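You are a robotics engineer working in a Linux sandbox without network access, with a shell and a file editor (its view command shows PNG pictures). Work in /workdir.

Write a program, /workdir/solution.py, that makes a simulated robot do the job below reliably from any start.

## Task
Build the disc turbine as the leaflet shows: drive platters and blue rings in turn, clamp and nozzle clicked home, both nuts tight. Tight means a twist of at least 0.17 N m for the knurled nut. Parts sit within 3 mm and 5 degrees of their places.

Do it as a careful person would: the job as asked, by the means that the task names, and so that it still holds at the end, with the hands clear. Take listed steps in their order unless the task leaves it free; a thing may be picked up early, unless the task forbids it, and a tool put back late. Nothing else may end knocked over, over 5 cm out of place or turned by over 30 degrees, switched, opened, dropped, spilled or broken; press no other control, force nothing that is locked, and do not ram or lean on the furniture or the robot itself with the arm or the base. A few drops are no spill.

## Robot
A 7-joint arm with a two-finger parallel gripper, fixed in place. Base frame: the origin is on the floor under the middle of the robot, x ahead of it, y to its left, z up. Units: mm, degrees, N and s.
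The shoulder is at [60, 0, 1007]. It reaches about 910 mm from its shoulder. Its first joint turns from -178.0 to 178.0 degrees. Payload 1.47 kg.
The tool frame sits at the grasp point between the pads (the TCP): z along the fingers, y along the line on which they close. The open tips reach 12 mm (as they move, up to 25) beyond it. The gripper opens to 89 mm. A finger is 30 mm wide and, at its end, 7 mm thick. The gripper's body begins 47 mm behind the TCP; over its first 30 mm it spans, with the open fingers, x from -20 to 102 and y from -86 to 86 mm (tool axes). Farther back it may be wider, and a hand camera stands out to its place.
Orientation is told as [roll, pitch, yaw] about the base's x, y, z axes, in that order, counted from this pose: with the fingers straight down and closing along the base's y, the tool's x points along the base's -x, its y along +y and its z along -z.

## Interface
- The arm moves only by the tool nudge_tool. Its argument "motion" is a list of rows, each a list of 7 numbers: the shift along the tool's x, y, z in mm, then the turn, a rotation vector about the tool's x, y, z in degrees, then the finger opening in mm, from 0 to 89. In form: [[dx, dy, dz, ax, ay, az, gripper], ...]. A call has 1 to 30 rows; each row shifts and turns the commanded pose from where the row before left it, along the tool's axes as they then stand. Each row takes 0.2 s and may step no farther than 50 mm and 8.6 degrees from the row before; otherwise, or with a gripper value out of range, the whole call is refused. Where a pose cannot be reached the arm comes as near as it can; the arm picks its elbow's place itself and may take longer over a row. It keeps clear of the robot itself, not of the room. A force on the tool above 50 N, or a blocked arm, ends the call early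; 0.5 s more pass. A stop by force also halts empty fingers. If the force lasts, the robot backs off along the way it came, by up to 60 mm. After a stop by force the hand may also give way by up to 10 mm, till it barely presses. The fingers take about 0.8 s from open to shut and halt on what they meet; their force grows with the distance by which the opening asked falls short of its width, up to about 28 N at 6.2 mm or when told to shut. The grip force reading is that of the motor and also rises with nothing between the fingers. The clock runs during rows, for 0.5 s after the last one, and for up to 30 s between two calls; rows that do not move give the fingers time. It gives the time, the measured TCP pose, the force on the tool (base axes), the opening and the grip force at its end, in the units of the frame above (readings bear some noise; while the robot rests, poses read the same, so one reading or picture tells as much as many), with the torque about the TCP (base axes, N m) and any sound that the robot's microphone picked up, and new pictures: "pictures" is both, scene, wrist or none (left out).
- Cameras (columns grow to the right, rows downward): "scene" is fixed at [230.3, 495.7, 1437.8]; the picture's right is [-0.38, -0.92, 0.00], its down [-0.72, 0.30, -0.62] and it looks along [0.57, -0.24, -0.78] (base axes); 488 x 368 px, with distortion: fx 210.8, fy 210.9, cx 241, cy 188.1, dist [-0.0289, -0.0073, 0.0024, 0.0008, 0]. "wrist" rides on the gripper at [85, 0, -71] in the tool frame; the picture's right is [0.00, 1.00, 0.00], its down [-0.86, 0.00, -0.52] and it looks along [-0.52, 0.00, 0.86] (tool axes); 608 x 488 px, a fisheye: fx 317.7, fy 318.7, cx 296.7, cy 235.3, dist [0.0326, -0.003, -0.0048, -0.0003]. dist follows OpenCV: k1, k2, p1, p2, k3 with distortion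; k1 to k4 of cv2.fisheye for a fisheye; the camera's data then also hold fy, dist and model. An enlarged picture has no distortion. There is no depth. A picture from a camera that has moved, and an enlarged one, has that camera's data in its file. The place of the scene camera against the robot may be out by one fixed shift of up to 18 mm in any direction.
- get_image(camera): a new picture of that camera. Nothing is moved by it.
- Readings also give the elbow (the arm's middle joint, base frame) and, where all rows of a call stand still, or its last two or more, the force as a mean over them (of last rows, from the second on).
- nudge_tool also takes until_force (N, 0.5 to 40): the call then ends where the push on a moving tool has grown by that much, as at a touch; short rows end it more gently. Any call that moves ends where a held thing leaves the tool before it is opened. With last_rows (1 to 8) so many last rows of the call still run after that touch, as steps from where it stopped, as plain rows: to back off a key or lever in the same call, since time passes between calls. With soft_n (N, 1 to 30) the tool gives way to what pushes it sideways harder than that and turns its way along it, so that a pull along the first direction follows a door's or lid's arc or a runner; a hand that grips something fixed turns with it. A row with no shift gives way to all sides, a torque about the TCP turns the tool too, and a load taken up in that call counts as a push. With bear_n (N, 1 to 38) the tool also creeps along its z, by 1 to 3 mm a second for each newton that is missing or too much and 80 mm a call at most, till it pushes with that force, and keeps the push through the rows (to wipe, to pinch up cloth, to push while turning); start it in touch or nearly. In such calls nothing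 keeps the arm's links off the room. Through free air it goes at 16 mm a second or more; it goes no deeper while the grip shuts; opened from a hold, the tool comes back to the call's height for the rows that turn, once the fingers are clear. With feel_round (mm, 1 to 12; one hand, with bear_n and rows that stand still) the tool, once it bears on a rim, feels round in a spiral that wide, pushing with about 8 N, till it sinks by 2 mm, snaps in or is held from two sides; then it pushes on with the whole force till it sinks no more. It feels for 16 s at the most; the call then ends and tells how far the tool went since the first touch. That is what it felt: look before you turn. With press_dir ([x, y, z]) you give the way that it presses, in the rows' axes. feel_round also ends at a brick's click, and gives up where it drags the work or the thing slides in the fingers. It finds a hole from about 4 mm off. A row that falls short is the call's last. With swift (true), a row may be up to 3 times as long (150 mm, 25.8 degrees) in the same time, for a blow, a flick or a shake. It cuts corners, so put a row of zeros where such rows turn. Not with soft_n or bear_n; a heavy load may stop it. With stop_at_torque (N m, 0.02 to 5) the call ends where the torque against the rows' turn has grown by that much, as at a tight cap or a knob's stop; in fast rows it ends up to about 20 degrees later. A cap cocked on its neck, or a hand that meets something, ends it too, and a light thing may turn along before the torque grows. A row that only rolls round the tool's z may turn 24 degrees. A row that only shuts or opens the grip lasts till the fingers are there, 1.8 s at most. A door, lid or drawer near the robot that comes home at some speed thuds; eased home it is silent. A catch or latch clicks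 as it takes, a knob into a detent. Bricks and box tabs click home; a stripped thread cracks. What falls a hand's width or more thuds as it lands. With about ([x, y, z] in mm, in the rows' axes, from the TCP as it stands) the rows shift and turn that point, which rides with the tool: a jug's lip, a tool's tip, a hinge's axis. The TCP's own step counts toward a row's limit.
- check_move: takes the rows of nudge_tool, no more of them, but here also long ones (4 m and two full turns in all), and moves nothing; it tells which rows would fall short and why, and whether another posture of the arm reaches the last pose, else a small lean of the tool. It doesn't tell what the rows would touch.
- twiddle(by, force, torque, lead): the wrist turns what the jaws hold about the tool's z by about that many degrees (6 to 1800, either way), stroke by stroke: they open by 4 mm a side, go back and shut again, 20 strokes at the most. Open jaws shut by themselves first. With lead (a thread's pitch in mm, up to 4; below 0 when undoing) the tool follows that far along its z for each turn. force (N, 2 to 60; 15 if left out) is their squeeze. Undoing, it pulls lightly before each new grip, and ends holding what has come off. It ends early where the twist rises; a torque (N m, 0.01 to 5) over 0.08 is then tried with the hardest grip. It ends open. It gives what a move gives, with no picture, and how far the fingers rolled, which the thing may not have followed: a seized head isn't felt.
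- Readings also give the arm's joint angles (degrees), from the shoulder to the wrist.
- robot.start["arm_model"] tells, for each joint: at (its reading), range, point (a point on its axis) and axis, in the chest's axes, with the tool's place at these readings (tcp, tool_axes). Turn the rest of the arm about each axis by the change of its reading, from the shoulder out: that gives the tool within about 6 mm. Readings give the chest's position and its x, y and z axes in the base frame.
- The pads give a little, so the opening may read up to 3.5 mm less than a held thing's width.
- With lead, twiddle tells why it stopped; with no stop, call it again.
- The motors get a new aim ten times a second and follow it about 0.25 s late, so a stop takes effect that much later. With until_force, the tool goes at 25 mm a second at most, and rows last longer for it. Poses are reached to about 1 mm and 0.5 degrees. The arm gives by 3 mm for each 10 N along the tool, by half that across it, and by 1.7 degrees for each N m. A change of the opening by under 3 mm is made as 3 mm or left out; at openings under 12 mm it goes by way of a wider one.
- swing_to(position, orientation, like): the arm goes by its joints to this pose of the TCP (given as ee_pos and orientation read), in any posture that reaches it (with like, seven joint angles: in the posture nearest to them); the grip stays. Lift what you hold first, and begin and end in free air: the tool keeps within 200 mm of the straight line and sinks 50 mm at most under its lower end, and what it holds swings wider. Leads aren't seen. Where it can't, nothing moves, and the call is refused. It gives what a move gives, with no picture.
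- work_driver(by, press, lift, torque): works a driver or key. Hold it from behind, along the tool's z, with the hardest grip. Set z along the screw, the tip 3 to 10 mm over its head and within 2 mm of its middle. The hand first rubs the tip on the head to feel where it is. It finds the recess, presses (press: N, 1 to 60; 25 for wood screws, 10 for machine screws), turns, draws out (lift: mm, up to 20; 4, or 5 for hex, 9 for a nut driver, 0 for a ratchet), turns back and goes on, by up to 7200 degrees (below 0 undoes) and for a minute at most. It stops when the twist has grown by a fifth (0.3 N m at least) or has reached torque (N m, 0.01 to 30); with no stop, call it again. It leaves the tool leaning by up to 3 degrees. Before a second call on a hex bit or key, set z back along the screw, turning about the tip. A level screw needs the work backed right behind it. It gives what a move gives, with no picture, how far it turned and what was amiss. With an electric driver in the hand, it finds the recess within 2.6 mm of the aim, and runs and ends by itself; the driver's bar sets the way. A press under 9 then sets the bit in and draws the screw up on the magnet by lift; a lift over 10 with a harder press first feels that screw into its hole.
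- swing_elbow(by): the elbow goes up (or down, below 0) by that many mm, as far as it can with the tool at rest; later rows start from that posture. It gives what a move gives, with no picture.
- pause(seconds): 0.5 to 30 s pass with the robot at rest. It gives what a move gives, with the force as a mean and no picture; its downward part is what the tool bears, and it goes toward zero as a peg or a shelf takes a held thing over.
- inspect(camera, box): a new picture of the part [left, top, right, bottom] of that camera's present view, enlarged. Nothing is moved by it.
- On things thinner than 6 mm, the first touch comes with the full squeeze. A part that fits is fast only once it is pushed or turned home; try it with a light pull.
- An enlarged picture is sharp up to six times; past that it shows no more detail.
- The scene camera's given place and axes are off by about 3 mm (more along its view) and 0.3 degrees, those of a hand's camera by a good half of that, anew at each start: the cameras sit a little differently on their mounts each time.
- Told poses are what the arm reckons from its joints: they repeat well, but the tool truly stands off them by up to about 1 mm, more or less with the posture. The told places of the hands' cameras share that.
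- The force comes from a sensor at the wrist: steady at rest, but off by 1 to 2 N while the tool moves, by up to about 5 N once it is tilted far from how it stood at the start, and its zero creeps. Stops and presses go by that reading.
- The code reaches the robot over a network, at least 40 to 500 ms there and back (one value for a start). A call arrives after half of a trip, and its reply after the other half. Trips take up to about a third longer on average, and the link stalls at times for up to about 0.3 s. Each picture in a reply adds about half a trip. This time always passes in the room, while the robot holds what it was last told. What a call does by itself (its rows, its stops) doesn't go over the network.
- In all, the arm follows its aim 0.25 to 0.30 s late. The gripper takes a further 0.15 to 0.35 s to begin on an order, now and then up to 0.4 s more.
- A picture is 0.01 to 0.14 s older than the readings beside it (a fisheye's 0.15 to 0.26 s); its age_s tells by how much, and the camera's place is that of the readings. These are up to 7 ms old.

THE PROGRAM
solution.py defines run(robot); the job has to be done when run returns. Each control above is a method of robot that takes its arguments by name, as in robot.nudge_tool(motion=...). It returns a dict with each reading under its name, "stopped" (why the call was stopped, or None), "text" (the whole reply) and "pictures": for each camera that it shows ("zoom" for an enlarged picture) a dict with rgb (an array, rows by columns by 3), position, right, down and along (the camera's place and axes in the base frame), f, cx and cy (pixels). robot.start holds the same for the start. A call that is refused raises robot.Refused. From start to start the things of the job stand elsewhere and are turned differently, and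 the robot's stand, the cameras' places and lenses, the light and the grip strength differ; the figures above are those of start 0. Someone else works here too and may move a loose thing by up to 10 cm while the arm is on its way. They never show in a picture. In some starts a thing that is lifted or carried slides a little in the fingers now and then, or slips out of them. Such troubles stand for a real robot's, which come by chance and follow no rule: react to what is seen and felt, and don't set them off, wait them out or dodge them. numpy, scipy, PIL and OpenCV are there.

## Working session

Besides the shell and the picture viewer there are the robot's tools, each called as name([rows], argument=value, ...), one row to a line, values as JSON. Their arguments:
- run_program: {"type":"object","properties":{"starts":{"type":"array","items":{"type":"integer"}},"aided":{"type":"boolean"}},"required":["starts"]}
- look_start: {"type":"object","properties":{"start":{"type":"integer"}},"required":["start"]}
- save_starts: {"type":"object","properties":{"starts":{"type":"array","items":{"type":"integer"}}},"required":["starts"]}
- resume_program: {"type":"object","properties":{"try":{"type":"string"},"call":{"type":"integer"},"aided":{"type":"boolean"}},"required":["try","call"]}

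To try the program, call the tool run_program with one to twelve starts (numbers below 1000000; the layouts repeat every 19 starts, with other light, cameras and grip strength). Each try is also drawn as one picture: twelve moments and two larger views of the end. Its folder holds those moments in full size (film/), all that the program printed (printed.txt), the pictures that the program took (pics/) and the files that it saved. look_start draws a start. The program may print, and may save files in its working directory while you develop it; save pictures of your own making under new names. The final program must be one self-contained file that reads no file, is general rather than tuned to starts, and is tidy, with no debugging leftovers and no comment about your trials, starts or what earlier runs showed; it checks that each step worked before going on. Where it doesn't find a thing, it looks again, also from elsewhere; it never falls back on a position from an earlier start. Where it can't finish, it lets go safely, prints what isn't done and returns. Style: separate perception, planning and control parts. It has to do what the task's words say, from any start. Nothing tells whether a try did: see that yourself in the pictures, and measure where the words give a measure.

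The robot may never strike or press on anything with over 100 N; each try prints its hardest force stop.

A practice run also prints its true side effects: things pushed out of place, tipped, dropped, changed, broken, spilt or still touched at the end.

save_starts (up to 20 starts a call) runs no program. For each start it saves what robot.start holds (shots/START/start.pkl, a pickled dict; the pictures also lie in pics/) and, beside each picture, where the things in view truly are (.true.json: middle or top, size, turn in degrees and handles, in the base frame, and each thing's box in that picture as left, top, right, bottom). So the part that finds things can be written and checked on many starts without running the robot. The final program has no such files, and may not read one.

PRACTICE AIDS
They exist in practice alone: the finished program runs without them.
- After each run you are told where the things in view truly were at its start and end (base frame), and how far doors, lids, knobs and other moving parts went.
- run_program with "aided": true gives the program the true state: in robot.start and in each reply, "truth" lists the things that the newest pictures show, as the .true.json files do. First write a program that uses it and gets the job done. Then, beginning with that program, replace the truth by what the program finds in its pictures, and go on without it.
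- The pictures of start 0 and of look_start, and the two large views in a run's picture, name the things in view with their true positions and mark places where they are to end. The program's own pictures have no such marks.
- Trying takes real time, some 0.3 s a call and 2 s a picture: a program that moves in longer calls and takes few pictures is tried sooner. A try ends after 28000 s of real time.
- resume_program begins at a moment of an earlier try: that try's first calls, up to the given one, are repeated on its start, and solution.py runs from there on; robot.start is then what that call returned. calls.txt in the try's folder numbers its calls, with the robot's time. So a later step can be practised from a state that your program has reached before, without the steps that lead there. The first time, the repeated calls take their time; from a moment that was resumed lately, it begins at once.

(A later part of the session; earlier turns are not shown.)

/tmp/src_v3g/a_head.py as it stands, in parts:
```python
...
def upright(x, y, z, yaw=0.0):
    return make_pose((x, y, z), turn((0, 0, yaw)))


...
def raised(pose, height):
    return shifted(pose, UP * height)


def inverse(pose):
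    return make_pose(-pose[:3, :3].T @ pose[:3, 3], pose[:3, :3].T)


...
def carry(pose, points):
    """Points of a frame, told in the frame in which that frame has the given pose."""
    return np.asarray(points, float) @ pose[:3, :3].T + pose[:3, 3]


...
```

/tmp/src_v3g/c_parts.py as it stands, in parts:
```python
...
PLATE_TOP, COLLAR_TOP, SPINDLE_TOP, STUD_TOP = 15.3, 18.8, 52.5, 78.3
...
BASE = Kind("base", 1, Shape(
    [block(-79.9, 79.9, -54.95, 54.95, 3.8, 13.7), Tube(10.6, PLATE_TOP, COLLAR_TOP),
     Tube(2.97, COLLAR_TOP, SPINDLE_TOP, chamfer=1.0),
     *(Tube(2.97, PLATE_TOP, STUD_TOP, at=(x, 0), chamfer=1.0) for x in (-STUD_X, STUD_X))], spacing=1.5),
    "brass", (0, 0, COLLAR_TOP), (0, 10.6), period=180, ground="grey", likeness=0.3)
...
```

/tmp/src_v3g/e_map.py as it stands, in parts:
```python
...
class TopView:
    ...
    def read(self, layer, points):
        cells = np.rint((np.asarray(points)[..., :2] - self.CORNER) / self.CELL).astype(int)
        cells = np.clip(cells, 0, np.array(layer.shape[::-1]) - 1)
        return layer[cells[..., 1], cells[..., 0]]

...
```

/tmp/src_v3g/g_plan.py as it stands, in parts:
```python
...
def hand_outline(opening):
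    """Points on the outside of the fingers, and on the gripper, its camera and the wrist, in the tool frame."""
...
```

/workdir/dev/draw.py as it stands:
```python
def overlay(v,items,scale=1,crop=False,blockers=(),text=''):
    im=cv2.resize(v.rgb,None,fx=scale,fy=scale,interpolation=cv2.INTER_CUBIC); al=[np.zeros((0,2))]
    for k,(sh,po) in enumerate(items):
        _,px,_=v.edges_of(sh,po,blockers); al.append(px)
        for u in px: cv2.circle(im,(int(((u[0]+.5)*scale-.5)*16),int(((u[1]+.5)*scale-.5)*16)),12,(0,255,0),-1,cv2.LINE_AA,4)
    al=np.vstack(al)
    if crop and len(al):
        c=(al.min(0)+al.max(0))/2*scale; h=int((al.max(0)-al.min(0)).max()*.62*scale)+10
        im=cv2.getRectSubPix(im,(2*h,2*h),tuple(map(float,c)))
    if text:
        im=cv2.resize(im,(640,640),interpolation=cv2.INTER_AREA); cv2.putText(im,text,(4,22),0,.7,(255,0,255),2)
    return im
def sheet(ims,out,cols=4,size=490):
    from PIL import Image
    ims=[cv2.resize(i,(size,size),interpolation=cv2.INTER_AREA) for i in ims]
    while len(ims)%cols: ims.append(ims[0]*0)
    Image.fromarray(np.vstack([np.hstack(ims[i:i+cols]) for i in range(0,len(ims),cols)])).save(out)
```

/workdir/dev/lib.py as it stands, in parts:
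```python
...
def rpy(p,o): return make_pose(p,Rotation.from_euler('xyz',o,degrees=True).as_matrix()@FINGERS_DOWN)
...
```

run_program(starts=[53,54,55,56,58,60], aided=true)

```text
start 53: the program ran to its end; ended at 521 s after 187 calls; force stops 0; side effects: none; picture: runs/028_start53/film.png
truly, at the start (base frame, mm): turbine base middle [620.0, 188.0, 779.0], turned -74.0 degrees; rotor hub middle [508.0, 154.0, 759.0], turned 0.0 degrees; drive platter middle [498.0, 428.0, 762.0], turned -91.0 degrees; spacer ring middle [437.0, 32.0, 760.0], turned -90.0 degrees; drive platter middle [540.0, 336.0, 762.0], turned -91.0 degrees; spacer ring middle [495.0, 32.0, 760.0], turned -90.0 degrees; drive platter middle [584.0, 428.0, 762.0], turned -91.0 degrees; spacer ring middle [553.0, 32.0, 760.0], turned -90.0 degrees; drive platter middle [626.0, 335.0, 762.0], turned -91.0 degrees; spacer ring middle [611.0, 32.0, 760.0], turned -90.0 degrees; drive platter middle [670.0, 427.0, 762.0], turned -91.0 degrees; turbine casing middle [456.0, -95.0, 762.0], turned 146.0 degrees; turbine cover middle [708.0, -107.0, 751.0], turned -104.0 degrees; platter clamp middle [748.0, 18.0, 745.0], turned 169.0 degrees; air nozzle middle [498.0, 232.0, 756.0], turned 133.0 degrees; knurled nut middle [434.0, 171.0, 750.0], turned 163.0 degrees
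truly, at the end (base frame, mm): turbine base middle [620.0, 188.0, 779.0], turned -74.0 degrees; rotor hub middle [508.0, 154.0, 759.0], turned 0.0 degrees; drive platter middle [498.0, 428.0, 762.0], turned -91.0 degrees; spacer ring middle [437.0, 32.0, 760.0], turned -90.0 degrees; drive platter middle [540.0, 336.0, 762.0], turned -91.0 degrees; spacer ring middle [495.0, 32.0, 760.0], turned -90.0 degrees; drive platter middle [584.0, 428.0, 762.0], turned -91.0 degrees; spacer ring middle [553.0, 32.0, 760.0], turned -90.0 degrees; drive platter middle [626.0, 335.0, 762.0], turned -91.0 degrees; spacer ring middle [611.0, 32.0, 760.0], turned -90.0 degrees; drive platter middle [670.0, 427.0, 762.0], turned -91.0 degrees; turbine casing middle [456.0, -95.0, 762.0], turned 146.0 degrees; turbine cover middle [739.0, -67.0, 751.0], turned -110.0 degrees; platter clamp middle [586.0, -43.0, 745.0], turned 36.0 degrees; knurled nut middle [434.0, 171.0, 750.0], turned 163.0 degrees; knurled nut middle [442.0, 124.0, 750.0], turned 175.0 degrees
as far along as the tool got
   lower [-0.9  0.2 -1.1]
#185 r1 nudge_tool {'motion': 1} t=519.0 p=[585.4, -43.9, 766.0] o=[0.1, 0.4, -65.0] F=[-0.3, 0.2, 0.1] T=[-0.03, -0.05, 0.0] w=44.5 g=0.1 J=[-27, 30, 23, 114, -18, 39, -108] mean force: [-0.33, 0.21, 0.05]
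#186 r2 nudge_tool {'motion': 9} t=521.3 p=[585.2, -43.9, 880.3] o=[-0.2, 0.2, -65.0] F=[-0.2, 0.1, -0.2] T=[-0.02, -0.03, 0.0] w=44.5 g=0.0 J=[-30, 18, 28, 111, -10, 54, -113] mean force: [-0.25, 0.12, -0.15]
#187 r2 get_image
                                                                                                                                                                                                                                                                                                                                                                                                                                                                                                                                                                                                                                                                                                                                                                                                                                                                                                                                                                                                                                                                                                                                                                                                                                                                                                                                                                                                                                                                                                                                                                                                                                                                                                                                                                                                                                                                                                                                                                                                                                                                       real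 727 calls 188

start 54: the program ran to its end; ended at 529 s after 170 calls; force stops 0; side effects: none; picture: runs/028_start54/film.png
truly, at the start (base frame, mm): turbine base middle [417.0, 197.0, 779.0], turned 52.0 degrees; rotor hub middle [457.0, 519.0, 759.0], turned -96.0 degrees; drive platter middle [194.0, 328.0, 762.0], turned -45.0 degrees; spacer ring middle [497.0, 119.0, 760.0], turned -50.0 degrees; drive platter middle [290.0, 293.0, 762.0], turned -45.0 degrees; spacer ring middle [542.0, 156.0, 760.0], turned -50.0 degrees; drive platter middle [255.0, 388.0, 762.0], turned -45.0 degrees; spacer ring middle [586.0, 192.0, 760.0], turned -50.0 degrees; drive platter middle [351.0, 353.0, 762.0], turned -45.0 degrees; spacer ring middle [631.0, 229.0, 760.0], turned -50.0 degrees; drive platter middle [316.0, 449.0, 762.0], turned -45.0 degrees; turbine casing middle [576.0, 9.0, 762.0], turned 37.0 degrees; turbine cover middle [718.0, 78.0, 751.0], turned -37.0 degrees; platter clamp middle [617.0, 332.0, 745.0], turned -123.0 degrees; air nozzle middle [561.0, 406.0, 756.0], turned -134.0 degrees; knurled nut middle [501.0, 398.0, 750.0], turned -62.0 degrees
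truly, at the end (base frame, mm): turbine base middle [417.0, 197.0, 779.0], turned 52.0 degrees; rotor hub middle [457.0, 519.0, 759.0], turned -96.0 degrees; drive platter middle [194.0, 328.0, 762.0], turned -45.0 degrees; spacer ring middle [497.0, 119.0, 760.0], turned -50.0 degrees; drive platter middle [290.0, 293.0, 762.0], turned -45.0 degrees; spacer ring middle [542.0, 156.0, 760.0], turned -50.0 degrees; drive platter middle [255.0, 388.0, 762.0], turned -45.0 degrees; spacer ring middle [586.0, 192.0, 760.0], turned -50.0 degrees; spacer ring middle [631.0, 229.0, 760.0], turned -50.0 degrees; drive platter middle [316.0, 449.0, 762.0], turned -45.0 degrees; turbine casing middle [576.0, 9.0, 762.0], turned 37.0 degrees; turbine cover middle [718.0, 78.0, 751.0], turned -37.0 degrees; platter clamp middle [617.0, 332.0, 745.0], turned -123.0 degrees; knurled nut middle [550.0, 269.0, 750.0], turned -62.0 degrees; knurled nut middle [785.0, 238.0, 750.0], turned -43.0 degrees; ring holder middle [582.0, 189.0, 751.0], turned -50.0 degrees
56, 136] mean force: [0.42, -0.22, 0.74]
#168 r2 nudge_tool {'motion': 6} t=525.9 p=[506.6, 313.6, 790.5] o=[0.0, 59.8, 133.9] F=[0.6, -0.5, 0.6] T=[0.1, 0.08, 0.01] w=34.8 g=0.2 J=[75, 44, -24, 103, -49, 62, 135] 
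#169 r2 nudge_tool {'motion': 8} t=528.4 p=[506.9, 313.2, 880.0] o=[0.1, 59.8, 133.9] F=[0.6, -0.2, 0.3] T=[0.04, 0.05, -0.03] w=34.8 g=0.0 J=[77, 33, -25, 104, -49, 69, 129] mean force: [0.34, -0.4, 0.41]
#170 r2 get_image
       truth knurled nut [550, 269, 750, 0] y-62.0
                                                                                                                                                                                                                                                                                                                                                                                                                                                                                                                                                                                                                                                                                                                                                                                                                                                                                                                                                                                                                                                                                                                                                                                                                                                                                                                                                                                                                                                                                                                                                                                                                                                                                                                                                                                                                                                                                                                                                                                                                                                                       real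 702 calls 171

start 55: the program ran to its end; ended at 265 s after 111 calls; force stops 0; side effects: turbine clamp is still touched; picture: runs/028_start55/film.png
truly, at the start (base frame, mm): turbine base middle [527.0, 218.0, 779.0], turned -47.0 degrees; rotor hub middle [453.0, 86.0, 759.0], turned -125.0 degrees; drive platter middle [333.0, 359.0, 762.0], turned -44.0 degrees; spacer ring middle [534.0, 13.0, 760.0], turned -45.0 degrees; drive platter middle [429.0, 327.0, 762.0], turned -44.0 degrees; spacer ring middle [575.0, 54.0, 760.0], turned -45.0 degrees; drive platter middle [393.0, 422.0, 762.0], turned -44.0 degrees; spacer ring middle [616.0, 95.0, 760.0], turned -45.0 degrees; drive platter middle [489.0, 389.0, 762.0], turned -44.0 degrees; spacer ring middle [657.0, 136.0, 760.0], turned -45.0 degrees; drive platter middle [452.0, 484.0, 762.0], turned -44.0 degrees; turbine casing middle [655.0, -79.0, 762.0], turned -129.0 degrees; turbine cover middle [765.0, 83.0, 751.0], turned 142.0 degrees; platter clamp middle [712.0, 16.0, 745.0], turned 37.0 degrees; air nozzle middle [708.0, 222.0, 756.0], turned 108.0 degrees; knurled nut middle [643.0, 260.0, 750.0], turned -55.0 degrees
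truly, at the end (base frame, mm): turbine base middle [527.0, 218.0, 779.0], turned -47.0 degrees; rotor hub middle [453.0, 86.0, 759.0], turned -125.0 degrees; drive platter middle [333.0, 359.0, 762.0], turned -44.0 degrees; spacer ring middle [534.0, 13.0, 760.0], turned -45.0 degrees; drive platter middle [429.0, 327.0, 762.0], turned -44.0 degrees; spacer ring middle [575.0, 54.0, 760.0], turned -45.0 degrees; drive platter middle [393.0, 422.0, 762.0], turned -44.0 degrees; spacer ring middle [616.0, 95.0, 760.0], turned -45.0 degrees; drive platter middle [489.0, 389.0, 762.0], turned -44.0 degrees; spacer ring middle [657.0, 136.0, 760.0], turned -45.0 degrees; drive platter middle [452.0, 484.0, 762.0], turned -44.0 degrees; turbine casing middle [655.0, -79.0, 762.0], turned -129.0 degrees; turbine cover middle [765.0, 83.0, 751.0], turned 142.0 degrees; platter clamp middle [525.0, 88.0, 934.0], turned 166.0 degrees; knurled nut middle [643.0, 260.0, 750.0], turned -55.0 degrees; knurled nut middle [603.0, 355.0, 750.0], turned -34.0 degrees
5 p=[533.3, 110.5, 804.0] o=[-0.6, 60.0, 70.4] F=[2.1, 0.4, -1.1] T=[-0.17, 0.2, -0.24] w=32.6 g=28.4 J=[44, 54, -19, 79, -23, 96, 143] stopped in row 19: the force on the tool changed by as much as was asked; the commanded pose now lies on the row's line, as far along as the tool got
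   lower [ 0.5  1.4 38.9]
#111 r3 nudge_tool {'motion': 8} t=264.8 p=[533.6, 110.9, 939.5] o=[-0.7, 60.0, 70.3] F=[2.2, 0.2, -2.4] T=[-0.28, 0.25, -0.26] w=32.6 g=27.9 J=[46, 42, -22, 76, -27, 108, 135] 
                                                                                                                                                                                                                                                                                                                                                                                                                                                                                                                                                                                                                                                                                                                                                                                                                                                                                                                                                                                                                                                                                                                                                                                                                                                                                                                                                                                                                                                                                                                                                                                                                                                                                                                                                                                                                                                                                                                                                                                                                                                                       real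 397 calls 112

start 56: the program ran to its end; ended at 691 s after 220 calls; force stops 0; side effects: none; picture: runs/028_start56/film.png
truly, at the start (base frame, mm): turbine base middle [486.0, 401.0, 779.0], turned -52.0 degrees; rotor hub middle [490.0, 139.0, 759.0], turned -42.0 degrees; drive platter middle [237.0, 492.0, 762.0], turned -46.0 degrees; spacer ring middle [551.0, 231.0, 760.0], turned -39.0 degrees; drive platter middle [331.0, 455.0, 762.0], turned -46.0 degrees; spacer ring middle [587.0, 276.0, 760.0], turned -39.0 degrees; drive platter middle [299.0, 552.0, 762.0], turned -46.0 degrees; spacer ring middle [624.0, 321.0, 760.0], turned -39.0 degrees; drive platter middle [393.0, 515.0, 762.0], turned -46.0 degrees; spacer ring middle [660.0, 366.0, 760.0], turned -39.0 degrees; drive platter middle [361.0, 611.0, 762.0], turned -46.0 degrees; turbine casing middle [625.0, 124.0, 762.0], turned -60.0 degrees; turbine cover middle [761.0, 285.0, 751.0], turned -139.0 degrees; platter clamp middle [402.0, 188.0, 745.0], turned -154.0 degrees; air nozzle middle [444.0, 298.0, 756.0], turned 28.0 degrees; knurled nut middle [400.0, 286.0, 750.0], turned -66.0 degrees
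truly, at the end (base frame, mm): turbine base middle [486.0, 401.0, 779.0], turned -52.0 degrees; rotor hub middle [490.0, 139.0, 759.0], turned -42.0 degrees; drive platter middle [237.0, 492.0, 762.0], turned -46.0 degrees; spacer ring middle [551.0, 231.0, 760.0], turned -39.0 degrees; drive platter middle [331.0, 455.0, 762.0], turned -46.0 degrees; spacer ring middle [587.0, 276.0, 760.0], turned -39.0 degrees; drive platter middle [299.0, 552.0, 762.0], turned -46.0 degrees; spacer ring middle [624.0, 321.0, 760.0], turned -39.0 degrees; drive platter middle [393.0, 515.0, 762.0], turned -46.0 degrees; spacer ring middle [660.0, 366.0, 760.0], turned -39.0 degrees; drive platter middle [361.0, 611.0, 762.0], turned -46.0 degrees; turbine casing middle [625.0, 124.0, 762.0], turned -60.0 degrees; turbine cover middle [761.0, 285.0, 751.0], turned -139.0 degrees; platter clamp middle [402.0, 188.0, 745.0], turned -154.0 degrees; air nozzle middle [444.0, 298.0, 756.0], turned 28.0 degrees; knurled nut middle [467.0, 211.0, 750.0], turned 117.0 degrees
76, 148] mean force: [-0.57, -1.92, 0.92]
#218 r1 nudge_tool {'motion': 6} t=688.5 p=[456.4, 263.5, 800.7] o=[0.5, 50.9, 102.3] F=[-0.2, -2.2, 0.7] T=[0.31, 0.0, 0.07] w=35.9 g=0.0 J=[52, 39, -2, 97, -36, 83, 147] 
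#219 r1 nudge_tool {'motion': 8} t=690.8 p=[456.8, 263.3, 879.7] o=[0.5, 50.9, 102.3] F=[-0.5, -2.1, 0.3] T=[0.25, -0.03, 0.1] w=35.9 g=0.0 J=[53, 31, -2, 96, -36, 90, 142] mean force: [-0.52, -1.97, 0.53]
#220 r2 get_image
       truth knurled nut [467, 211, 750, 0] y117.0
                                                                                                                                                                                                                                                                                                                                                                                                                                                                                                                                                                                                                                                                                                                                                                                                                                                                                                                                                                                                                                                                                                                                                                                                                                                                                                                                                                                                                                                                                                                                                                                                                                                                                                                                                                                                                                                                                                                                                                                                                                                                       real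 931 calls 221

start 58: the program ran to its end; ended at 622 s after 183 calls; force stops 0; side effects: none; picture: runs/028_start58/film.png
truly, at the start (base frame, mm): turbine base middle [586.0, 367.0, 779.0], turned 49.0 degrees; rotor hub middle [234.0, 397.0, 759.0], turned -80.0 degrees; drive platter middle [291.0, 490.0, 762.0], turned -45.0 degrees; spacer ring middle [518.0, 137.0, 760.0], turned -43.0 degrees; drive platter middle [386.0, 455.0, 762.0], turned -45.0 degrees; spacer ring middle [558.0, 180.0, 760.0], turned -43.0 degrees; drive platter middle [351.0, 551.0, 762.0], turned -45.0 degrees; spacer ring middle [598.0, 222.0, 760.0], turned -43.0 degrees; drive platter middle [447.0, 516.0, 762.0], turned -45.0 degrees; spacer ring middle [638.0, 264.0, 760.0], turned -43.0 degrees; drive platter middle [412.0, 612.0, 762.0], turned -45.0 degrees; turbine casing middle [635.0, 63.0, 762.0], turned -149.0 degrees; turbine cover middle [794.0, 195.0, 751.0], turned 38.0 degrees; platter clamp middle [412.0, 244.0, 745.0], turned 79.0 degrees; air nozzle middle [459.0, 292.0, 756.0], turned -71.0 degrees; knurled nut middle [508.0, 235.0, 750.0], turned 133.0 degrees
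truly, at the end (base frame, mm): turbine base middle [586.0, 367.0, 779.0], turned 49.0 degrees; rotor hub middle [234.0, 397.0, 759.0], turned -80.0 degrees; drive platter middle [291.0, 490.0, 762.0], turned -45.0 degrees; spacer ring middle [518.0, 137.0, 760.0], turned -43.0 degrees; drive platter middle [386.0, 455.0, 762.0], turned -45.0 degrees; spacer ring middle [558.0, 180.0, 760.0], turned -43.0 degrees; drive platter middle [351.0, 551.0, 762.0], turned -45.0 degrees; spacer ring middle [598.0, 222.0, 760.0], turned -43.0 degrees; drive platter middle [447.0, 516.0, 762.0], turned -45.0 degrees; spacer ring middle [638.0, 264.0, 760.0], turned -43.0 degrees; drive platter middle [412.0, 612.0, 762.0], turned -45.0 degrees; turbine casing middle [635.0, 63.0, 762.0], turned -149.0 degrees; turbine cover middle [794.0, 195.0, 751.0], turned 38.0 degrees; platter clamp middle [412.0, 244.0, 745.0], turned 79.0 degrees; air nozzle middle [459.0, 292.0, 756.0], turned -71.0 degrees; knurled nut middle [428.0, 366.0, 750.0], turned 60.0 degrees
] mean force: [-0.41, -3.08, 2.39]
#181 r2 nudge_tool {'motion': 6} t=618.1 p=[442.8, 305.1, 790.8] o=[0.2, 60.1, -75.2] F=[-0.5, -3.0, 2.0] T=[-0.04, -0.1, -0.15] w=36.1 g=0.0 J=[-7, 31, 26, 126, 69, 52, -146] 
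#182 r2 nudge_tool {'motion': 8} t=620.8 p=[443.0, 305.7, 879.9] o=[0.2, 60.1, -75.2] F=[-0.5, -2.9, 2.1] T=[-0.07, -0.11, -0.16] w=36.1 g=0.0 J=[-9, 17, 28, 128, 67, 59, -136] mean force: [-0.41, -3.09, 2.43]
#183 r2 get_image
       truth knurled nut [428, 366, 750, 0] y60.0
                                                                                                                                                                                                                                                                                                                                                                                                                                                                                                                                                                                                                                                                                                                                                                                                                                                                                                                                                                                                                                                                                                                                                                                                                                                                                                                                                                                                                                                                                                                                                                                                                                                                                                                                                                                                                                                                                                                                                                                                                                                                       real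 798 calls 184

start 60: the program ran to its end; ended at 607 s after 203 calls; force stops 0; side effects: none; picture: runs/028_start60/film.png
truly, at the start (base frame, mm): turbine base middle [500.0, 368.0, 779.0], turned -45.0 degrees; rotor hub middle [132.0, 406.0, 759.0], turned -44.0 degrees; drive platter middle [194.0, 454.0, 762.0], turned -45.0 degrees; spacer ring middle [468.0, 136.0, 760.0], turned -43.0 degrees; drive platter middle [289.0, 420.0, 762.0], turned -45.0 degrees; spacer ring middle [507.0, 179.0, 760.0], turned -43.0 degrees; drive platter middle [255.0, 515.0, 762.0], turned -45.0 degrees; spacer ring middle [547.0, 221.0, 760.0], turned -43.0 degrees; drive platter middle [350.0, 481.0, 762.0], turned -45.0 degrees; spacer ring middle [587.0, 264.0, 760.0], turned -43.0 degrees; drive platter middle [315.0, 576.0, 762.0], turned -45.0 degrees; turbine casing middle [588.0, 85.0, 762.0], turned -122.0 degrees; turbine cover middle [715.0, 185.0, 751.0], turned 32.0 degrees; platter clamp middle [338.0, 305.0, 745.0], turned -27.0 degrees; air nozzle middle [678.0, 316.0, 756.0], turned 104.0 degrees; knurled nut middle [507.0, 529.0, 750.0], turned -112.0 degrees
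truly, at the end (base frame, mm): turbine base middle [500.0, 368.0, 779.0], turned -45.0 degrees; rotor hub middle [132.0, 406.0, 759.0], turned -44.0 degrees; drive platter middle [194.0, 454.0, 762.0], turned -45.0 degrees; spacer ring middle [468.0, 136.0, 760.0], turned -43.0 degrees; drive platter middle [289.0, 420.0, 762.0], turned -45.0 degrees; spacer ring middle [507.0, 179.0, 760.0], turned -43.0 degrees; drive platter middle [255.0, 515.0, 762.0], turned -45.0 degrees; spacer ring middle [547.0, 221.0, 760.0], turned -43.0 degrees; drive platter middle [350.0, 481.0, 762.0], turned -45.0 degrees; spacer ring middle [587.0, 264.0, 760.0], turned -43.0 degrees; drive platter middle [315.0, 576.0, 762.0], turned -45.0 degrees; turbine casing middle [588.0, 85.0, 762.0], turned -122.0 degrees; turbine cover middle [715.0, 185.0, 751.0], turned 32.0 degrees; platter clamp middle [338.0, 305.0, 745.0], turned -27.0 degrees; air nozzle middle [678.0, 316.0, 756.0], turned 104.0 degrees; knurled nut middle [507.0, 529.0, 750.0], turned -112.0 degrees
row's line, as far along as the tool got
   lower [0.7 0.2 0.4]
#201 r2 nudge_tool {'motion': 1} t=603.6 p=[451.9, 243.9, 769.2] o=[0.0, -27.3, -59.6] F=[0.6, 0.3, 0.5] T=[-0.01, 0.1, -0.04] w=36.0 g=0.1 J=[14, 26, 30, 123, -52, 54, -40] mean force: [0.54, 0.29, 0.53]
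#202 r2 nudge_tool {'motion': 9} t=606.2 p=[451.3, 243.9, 880.2] o=[0.0, -27.3, -59.6] F=[0.5, 0.1, 0.4] T=[0.0, 0.09, -0.04] w=36.0 g=0.1 J=[10, 11, 34, 122, -38, 62, -54] mean force: [0.56, 0.27, 0.4]
#203 r2 get_image
                                                                                                                                                                                                                                                                                                                                                                                                                                                                                                                                                                                                                                                                                                                                                                                                                                                                                                                                                                                                                                                                                                                                                                                                                                                                                                                                                                                                                                                                                                                                                                                                                                                                                                                                                                                                                                                                                                                                                                                                                                                                       real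 832 calls 204
```

```bash
cd /workdir && for d in runs/028_*; do echo; echo $d; grep -E "^[a-z]+( [0-9])?: |^==|stray|truth (knurled nut|platter clamp)" $d/printed.txt | sed 's/near \[[^]]*\]//; s/mid \[[^]]*\]//; s/ \+/ /g; s/ [0-9]*s$//; s/truth \(knurled nut\|platter clamp\)/T/; s/ y-\?[0-9.]*//; s/stray [a-z]* score/S/' | cut -c1-60 | tr '\n' '|'; done; echo; tail -25 runs/028_start55/printed.txt | cut -c1-200
```

```text
runs/028_start53
 T [748, 18, 858, 0]|got: clamp slant 0| T [629, -37, 858, 0]|== flip| T [628, -36, 745, 0]| S 0.78 tilt 180| T [627, -36, 854, 0]| T [584, -40, 878, 90]|clamp: out of reach, approached as far as the arm can| T [583, -40, 757, 90]| S 0.60 tilt 90| T [582, -40, 865, 90]| T [586, -45, 870, 180]| T [586, -44, 744, 180]| S 0.62 tilt 0| T [586, -45, 859, 180]|got: clamp slant 0| T [586, -43, 859, 179]|== back| S 0.61 tilt 180| T [585, -41, 867, 89]| T [588, -41, 757, 90]| S 0.62 tilt 90| T [588, -41, 863, 91]| T [587, -45, 871, 6]|clamp: out of reach, approached as far as the arm can| T [586, -44, 745, 0]| S 0.82 tilt 0| T [585, -44, 859, 0]|got: clamp slant 0|
runs/028_start54
 T [501, 398, 855, 0]|got: nut 1 slant -0| T [475, 338, 855, 0]|== flip| T [476, 336, 750, 0]| S 0.59 tilt 180| T [475, 336, 860, 1]| T [535, 348, 872, 90]| T [534, 355, 750, 66]| S 0.66 tilt 115| T [532, 354, 858, 65]| T [551, 264, 880, 155]| T [546, 271, 750, 180]| S 0.57 tilt 0| T [546, 271, 864, 180]|got: nut 1 slant 0| T [550, 268, 864, 180]|== back| S 0.55 tilt 180| T [550, 267, 862, 180]| T [572, 283, 869, 90]| T [572, 284, 751, 90]| S 0.56 tilt 90| T [572, 283, 861, 90]|got: nut 1 slant 60| T [550, 269, 866, 1]| T [550, 269, 750, 0]|
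runs/028_start55
 T [712, 16, 858, 0]|got: clamp slant 0| T [659, 37, 858, 1]|== flip| T [659, 36, 745, 0]| S 0.84 tilt 180| T [659, 36, 855, 0]| T [525, 86, 875, 80]|clamp: the place for putting it down is not free|clamp: the place for putting it down is not free|clamp: the place for putting it down is not free|clamp: the place for putting it down is not free|clamp: the place for putting it down is not free|clamp: the place for putting it down is not free|defeat: not fetched|
runs/028_start56
 T [400, 286, 855, 0]|got: nut 1 slant -0| T [442, 234, 855, 0]|== flip| T [442, 233, 750, 0]| S 0.62 tilt 180|nut 1: stopped in row 8: the held thing left the tool; the c| T [439, 231, 750, 0]| S 0.65 tilt 179| T [439, 230, 859, 0]| T [473, 220, 870, 90]| T [472, 219, 751, 90]| S 0.59 tilt 90| T [472, 219, 861, 90]|got: nut 1 slant -30| T [442, 234, 872, 179]|== back| S 0.57 tilt 180| T [442, 234, 860, 180]| T [472, 220, 881, 90]| T [486, 201, 750, 180]| S 0.57 tilt 179| T [446, 236, 750, 180]|nut 1: it is no longer where it was seen| S 0.00 tilt 0| S 0.57 tilt 179| T [446, 236, 860, 180]| T [473, 220, 878, 89]| T [474, 220, 751, 90]| S 0.54 tilt 90| T [474, 219, 861, 90]|got: nut 1 slant 60| T [468, 211, 864, 0]| T [467, 211, 750, 0]|
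runs/028_start58
 T [509, 234, 856, 0]|got: nut 1 slant -0| T [392, 322, 853, 0]|== flip| T [391, 323, 750, 0]| S 0.59 tilt 179| T [392, 323, 860, 0]| T [405, 360, 873, 90]| T [395, 362, 750, 66]| S 0.67 tilt 115| T [396, 363, 857, 66]| T [395, 320, 880, 155]| T [387, 332, 750, 180]| S 0.55 tilt 0| T [387, 332, 864, 180]|got: nut 1 slant 0| T [393, 335, 864, 180]|== back| T [393, 335, 750, 180]| S 0.55 tilt 180| T [401, 317, 869, 90]| T [401, 318, 751, 90]| S 0.61 tilt 90|nut 1: stopped in row 9: the held thing left the tool; the c| T [392, 303, 751, 90]| S 0.62 tilt 90| T [392, 303, 861, 90]|got: nut 1 slant 60| T [445, 382, 865, 1]| T [428, 366, 750, 0]|
runs/028_start60
got: nut 1 slant -0|== flip| S 0.57 tilt 179| S 0.58 tilt 114| S 0.51 tilt 0|got: nut 1 slant -0|== back| S 0.48 tilt 180|nut 1: it is no longer where it was seen| S 0.00 tilt 0| S 0.52 tilt 180| S 0.61 tilt 67|got: nut 1 slant -27|
clamp: the place for putting it down is not free
#97 r3 nudge_tool {'motion': 8} t=238.9 p=[532.6, 110.4, 879.7] o=[-0.6, 60.0, 70.3] F=[2.3, 0.3, -2.3] T=[-0.28, 0.27, -0.27] w=32.6 g=28.2 J=[44, 46, -19, 79, -26, 102, 140] mean force: [2.2, 0.2, -
#98 r2 nudge_tool {'motion': 5} t=240.6 p=[532.6, 110.4, 879.7] o=[-0.6, 60.0, 70.3] F=[2.2, 0.2, -2.2] T=[-0.26, 0.25, -0.26] w=32.6 g=27.9 J=[44, 46, -19, 79, -26, 102, 140] mean force: [2.27, 0.18,
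#99 r2 inspect
     fit ? score 0.77 at [526.11  90.8  874.54] yaw -39.4 tilt 100.2 change [-0.16  0.21 -0.02  0.   -0.17 -0.12]
#100 r3 nudge_tool {'motion': 5} t=242.9 p=[533.2, 109.7, 879.7] o=[-0.6, 60.0, 70.3] F=[2.4, 0.1, -2.0] T=[-0.22, 0.26, -0.3] w=32.6 g=27.8 J=[44, 46, -19, 79, -26, 102, 140] mean force: [2.2, 0.25, 
#101 r1 inspect
     fit ? score 0.79 at [526.9   90.12 874.33] yaw -39.4 tilt 100.2 change [-0.22 -0.17  0.03 -0.    0.01 -0.  ]
#102 r3 nudge_tool {'motion': 5} t=245.2 p=[533.5, 109.9, 880.7] o=[0.4, 59.9, 71.2] F=[2.3, 0.5, -2.0] T=[-0.25, 0.26, -0.26] w=32.6 g=28.1 J=[44, 46, -19, 78, -26, 102, 139] mean force: [2.22, 0.26,
#103 r6 nudge_tool {'motion': 30, 'until_force': 3.5} t=249.6 p=[533.0, 110.0, 803.5] o=[0.3, 59.8, 71.1] F=[2.6, 0.1, -1.7] T=[-0.2, 0.27, -0.3] w=32.6 g=27.7 J=[43, 54, -18, 79, -24, 96, 143] stoppe
   lower [ 0.5  1.  38.4]
clamp: the place for putting it down is not free
#104 r4 nudge_tool {'motion': 8} t=251.9 p=[532.9, 110.7, 880.3] o=[0.4, 59.9, 71.2] F=[2.2, 0.1, -2.1] T=[-0.23, 0.25, -0.26] w=32.6 g=27.4 J=[44, 46, -20, 78, -25, 102, 139] mean force: [2.2, 0.12, 
defeat: not fetched
#105 r2 nudge_tool {'motion': 5} t=253.5 p=[533.0, 110.6, 880.3] o=[0.4, 59.9, 71.2] F=[2.2, 0.2, -1.7] T=[-0.19, 0.23, -0.27] w=32.6 g=27.9 J=[44, 46, -20, 78, -25, 102, 139] mean force: [2.21, 0.19,
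#106 r1 inspect
     fit ? score 0.78 at [526.49  91.04 875.55] yaw -38.8 tilt 100.1 change [ 0.6   0.17 -0.28 -0.    0.22  0.02]
#107 r2 nudge_tool {'motion': 5} t=255.8 p=[533.0, 110.6, 880.3] o=[0.4, 59.9, 71.2] F=[2.2, 0.1, -2.1] T=[-0.23, 0.26, -0.27] w=32.6 g=27.5 J=[44, 46, -20, 78, -25, 102, 139] mean force: [2.17, 0.19,
#108 r1 inspect
     fit ? score 0.77 at [526.46  90.91 875.27] yaw -38.9 tilt 100.2 change [-0.18 -0.01  0.25  0.   -0.09 -0.02]
#109 r3 nudge_tool {'motion': 5} t=258.1 p=[533.4, 109.0, 880.5] o=[0.4, 59.9, 71.2] F=[2.1, 0.5, -1.8] T=[-0.22, 0.23, -0.24] w=32.6 g=27.4 J=[44, 46, -20, 79, -25, 102, 139] mean force: [2.2, 0.31, 
#110 r6 nudge_tool {'motion': 30, 'until_force': 3.5} t=262.5 p=[533.3, 110.5, 804.0] o=[-0.6, 60.0, 70.4] F=[2.1, 0.4, -1.1] T=[-0.17, 0.2, -0.24] w=32.6 g=28.4 J=[44, 54, -19, 79, -23, 96, 143] stop
   lower [ 0.5  1.4 38.9]
#111 r3 nudge_tool {'motion': 8} t=264.8 p=[533.6, 110.9, 939.5] o=[-0.7, 60.0, 70.3] F=[2.2, 0.2, -2.4] T=[-0.28, 0.25, -0.26] w=32.6 g=27.9 J=[46, 42, -22, 76, -27, 108, 135] 
                                                                                                                                                                                                        
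```

```bash
cd /workdir && ls runs/028_start55/film | head -20; python3 - <<'EOF'
exec(open('/workdir/dev/lib.py').read())
tool=rpy([533.0,110.0,803.5],[0.3,59.8,71.1]); base=upright(527,218,740,-47)
for x in (-52,0,52): print('top in tool frame',carry(inverse(tool),carry(base,(x,0,STUD_TOP if x else SPINDLE_TOP))))
tree=cKDTree(carry(base,BASE.shape.skin))
for dz in (0,-38): print(dz,[tree.query(carry(raised(tool,dz),p))[0].min().round(1) for p in hand_outline(45)])
EOF
grep -B3 -A3 "^clamp: out of reach" runs/028_start53/printed.txt | cut -c1-330
```

```text
00_0s.png
01_14s.png
02_41s.png
03_56s.png
04_84s.png
05_106s.png
06_123s.png
07_166s.png
08_188s.png
09_211s.png
10_250s.png
11_265s.png
top in tool frame [ -49.95   87.13 -114.79]
top in tool frame [-59.93  41.08 -80.88]
top in tool frame [-25.31  -4.83 -72.93]
0 [np.float64(40.2), np.float64(13.3)]
-38 [np.float64(9.3), np.float64(10.6)]
   lower [-0.3  0.1 -0.2]
#72 r1 nudge_tool {'motion': 1} t=196.7 p=[595.0, -62.6, 765.6] o=[0.0, 59.8, -65.0] F=[0.1, -0.5, -0.1] T=[0.05, 0.01, -0.01] w=44.5 g=0.0 J=[-30, 70, 13, 54, 27, 103, -140] mean force: [0.05, -0.38, 0.09]
#73 r2 nudge_tool {'motion': 6} t=198.5 p=[608.9, -94.4, 786.2] o=[0.0, 59.9, -64.7] F=[-0.2, -0.1, 0.1] T=[0.0, -0.01, -0.03] w=44.5 g=0.1 J=[-32, 83, 26, 28, 15, 115, -132] out of reach, approached as far as the arm can: row 6 (row 6: the arm is stretched; short by 10.0 mm and 0.0 degrees)
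clamp: out of reach, approached as far as the arm can
#74 r2 nudge_tool {'motion': 8} t=200.7 p=[609.1, -94.0, 880.5] o=[0.0, 59.9, -64.7] F=[-0.1, -0.5, -0.6] T=[0.1, 0.03, -0.04] w=44.5 g=0.1 J=[-34, 73, 28, 33, 18, 119, -127] mean force: [-0.06, -0.38, -0.26]
#75 r3 nudge_tool {'motion': 16} t=204.5 p=[578.6, -40.4, 900.1] o=[0.0, 0.1, -69.6] F=[-0.3, -0.2, -0.3] T=[0.02, -0.04, -0.01] w=88.8 g=0.2 J=[-26, 14, 23, 112, -7, 55, -110] mean force: [-0.61, -0.06, -0.25]
#76 r2 inspect
--
   lower [ 0.3 -1.  -0.2]
#161 r1 nudge_tool {'motion': 1} t=457.3 p=[593.8, -59.9, 765.6] o=[0.0, 60.0, -64.9] F=[-0.1, -0.8, 0.0] T=[0.06, -0.01, -0.05] w=44.9 g=0.2 J=[-33, 70, 20, 56, 22, 101, -138] mean force: [-0.14, -0.58, 0.19]
#162 r2 nudge_tool {'motion': 5} t=459.1 p=[609.9, -95.2, 788.0] o=[0.1, 59.9, -64.8] F=[0.3, 0.0, -0.5] T=[0.06, 0.05, 0.04] w=44.9 g=0.1 J=[-30, 86, 22, 21, 20, 119, -132] out of reach, approached as far as the arm can: row 5 (row 5: the arm is stretched; short by 5.0 mm and 0.0 degrees)
clamp: out of reach, approached as far as the arm can
#163 r2 nudge_tool {'motion': 8} t=461.2 p=[610.0, -94.8, 880.1] o=[0.0, 60.0, -64.8] F=[0.1, -0.2, -0.7] T=[0.08, 0.04, 0.0] w=44.9 g=0.1 J=[-34, 74, 31, 31, 16, 120, -126] mean force: [0.05, -0.15, -0.51]
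#164 r3 nudge_tool {'motion': 16} t=465.1 p=[577.9, -43.7, 899.5] o=[0.0, -0.1, -69.8] F=[-0.4, -0.2, 0.0] T=[0.04, -0.07, -0.01] w=88.4 g=0.0 J=[-27, 14, 24, 112, -7, 55, -110] mean force: [-0.46, 0.09, 0.08]
#165 r2 inspect
```

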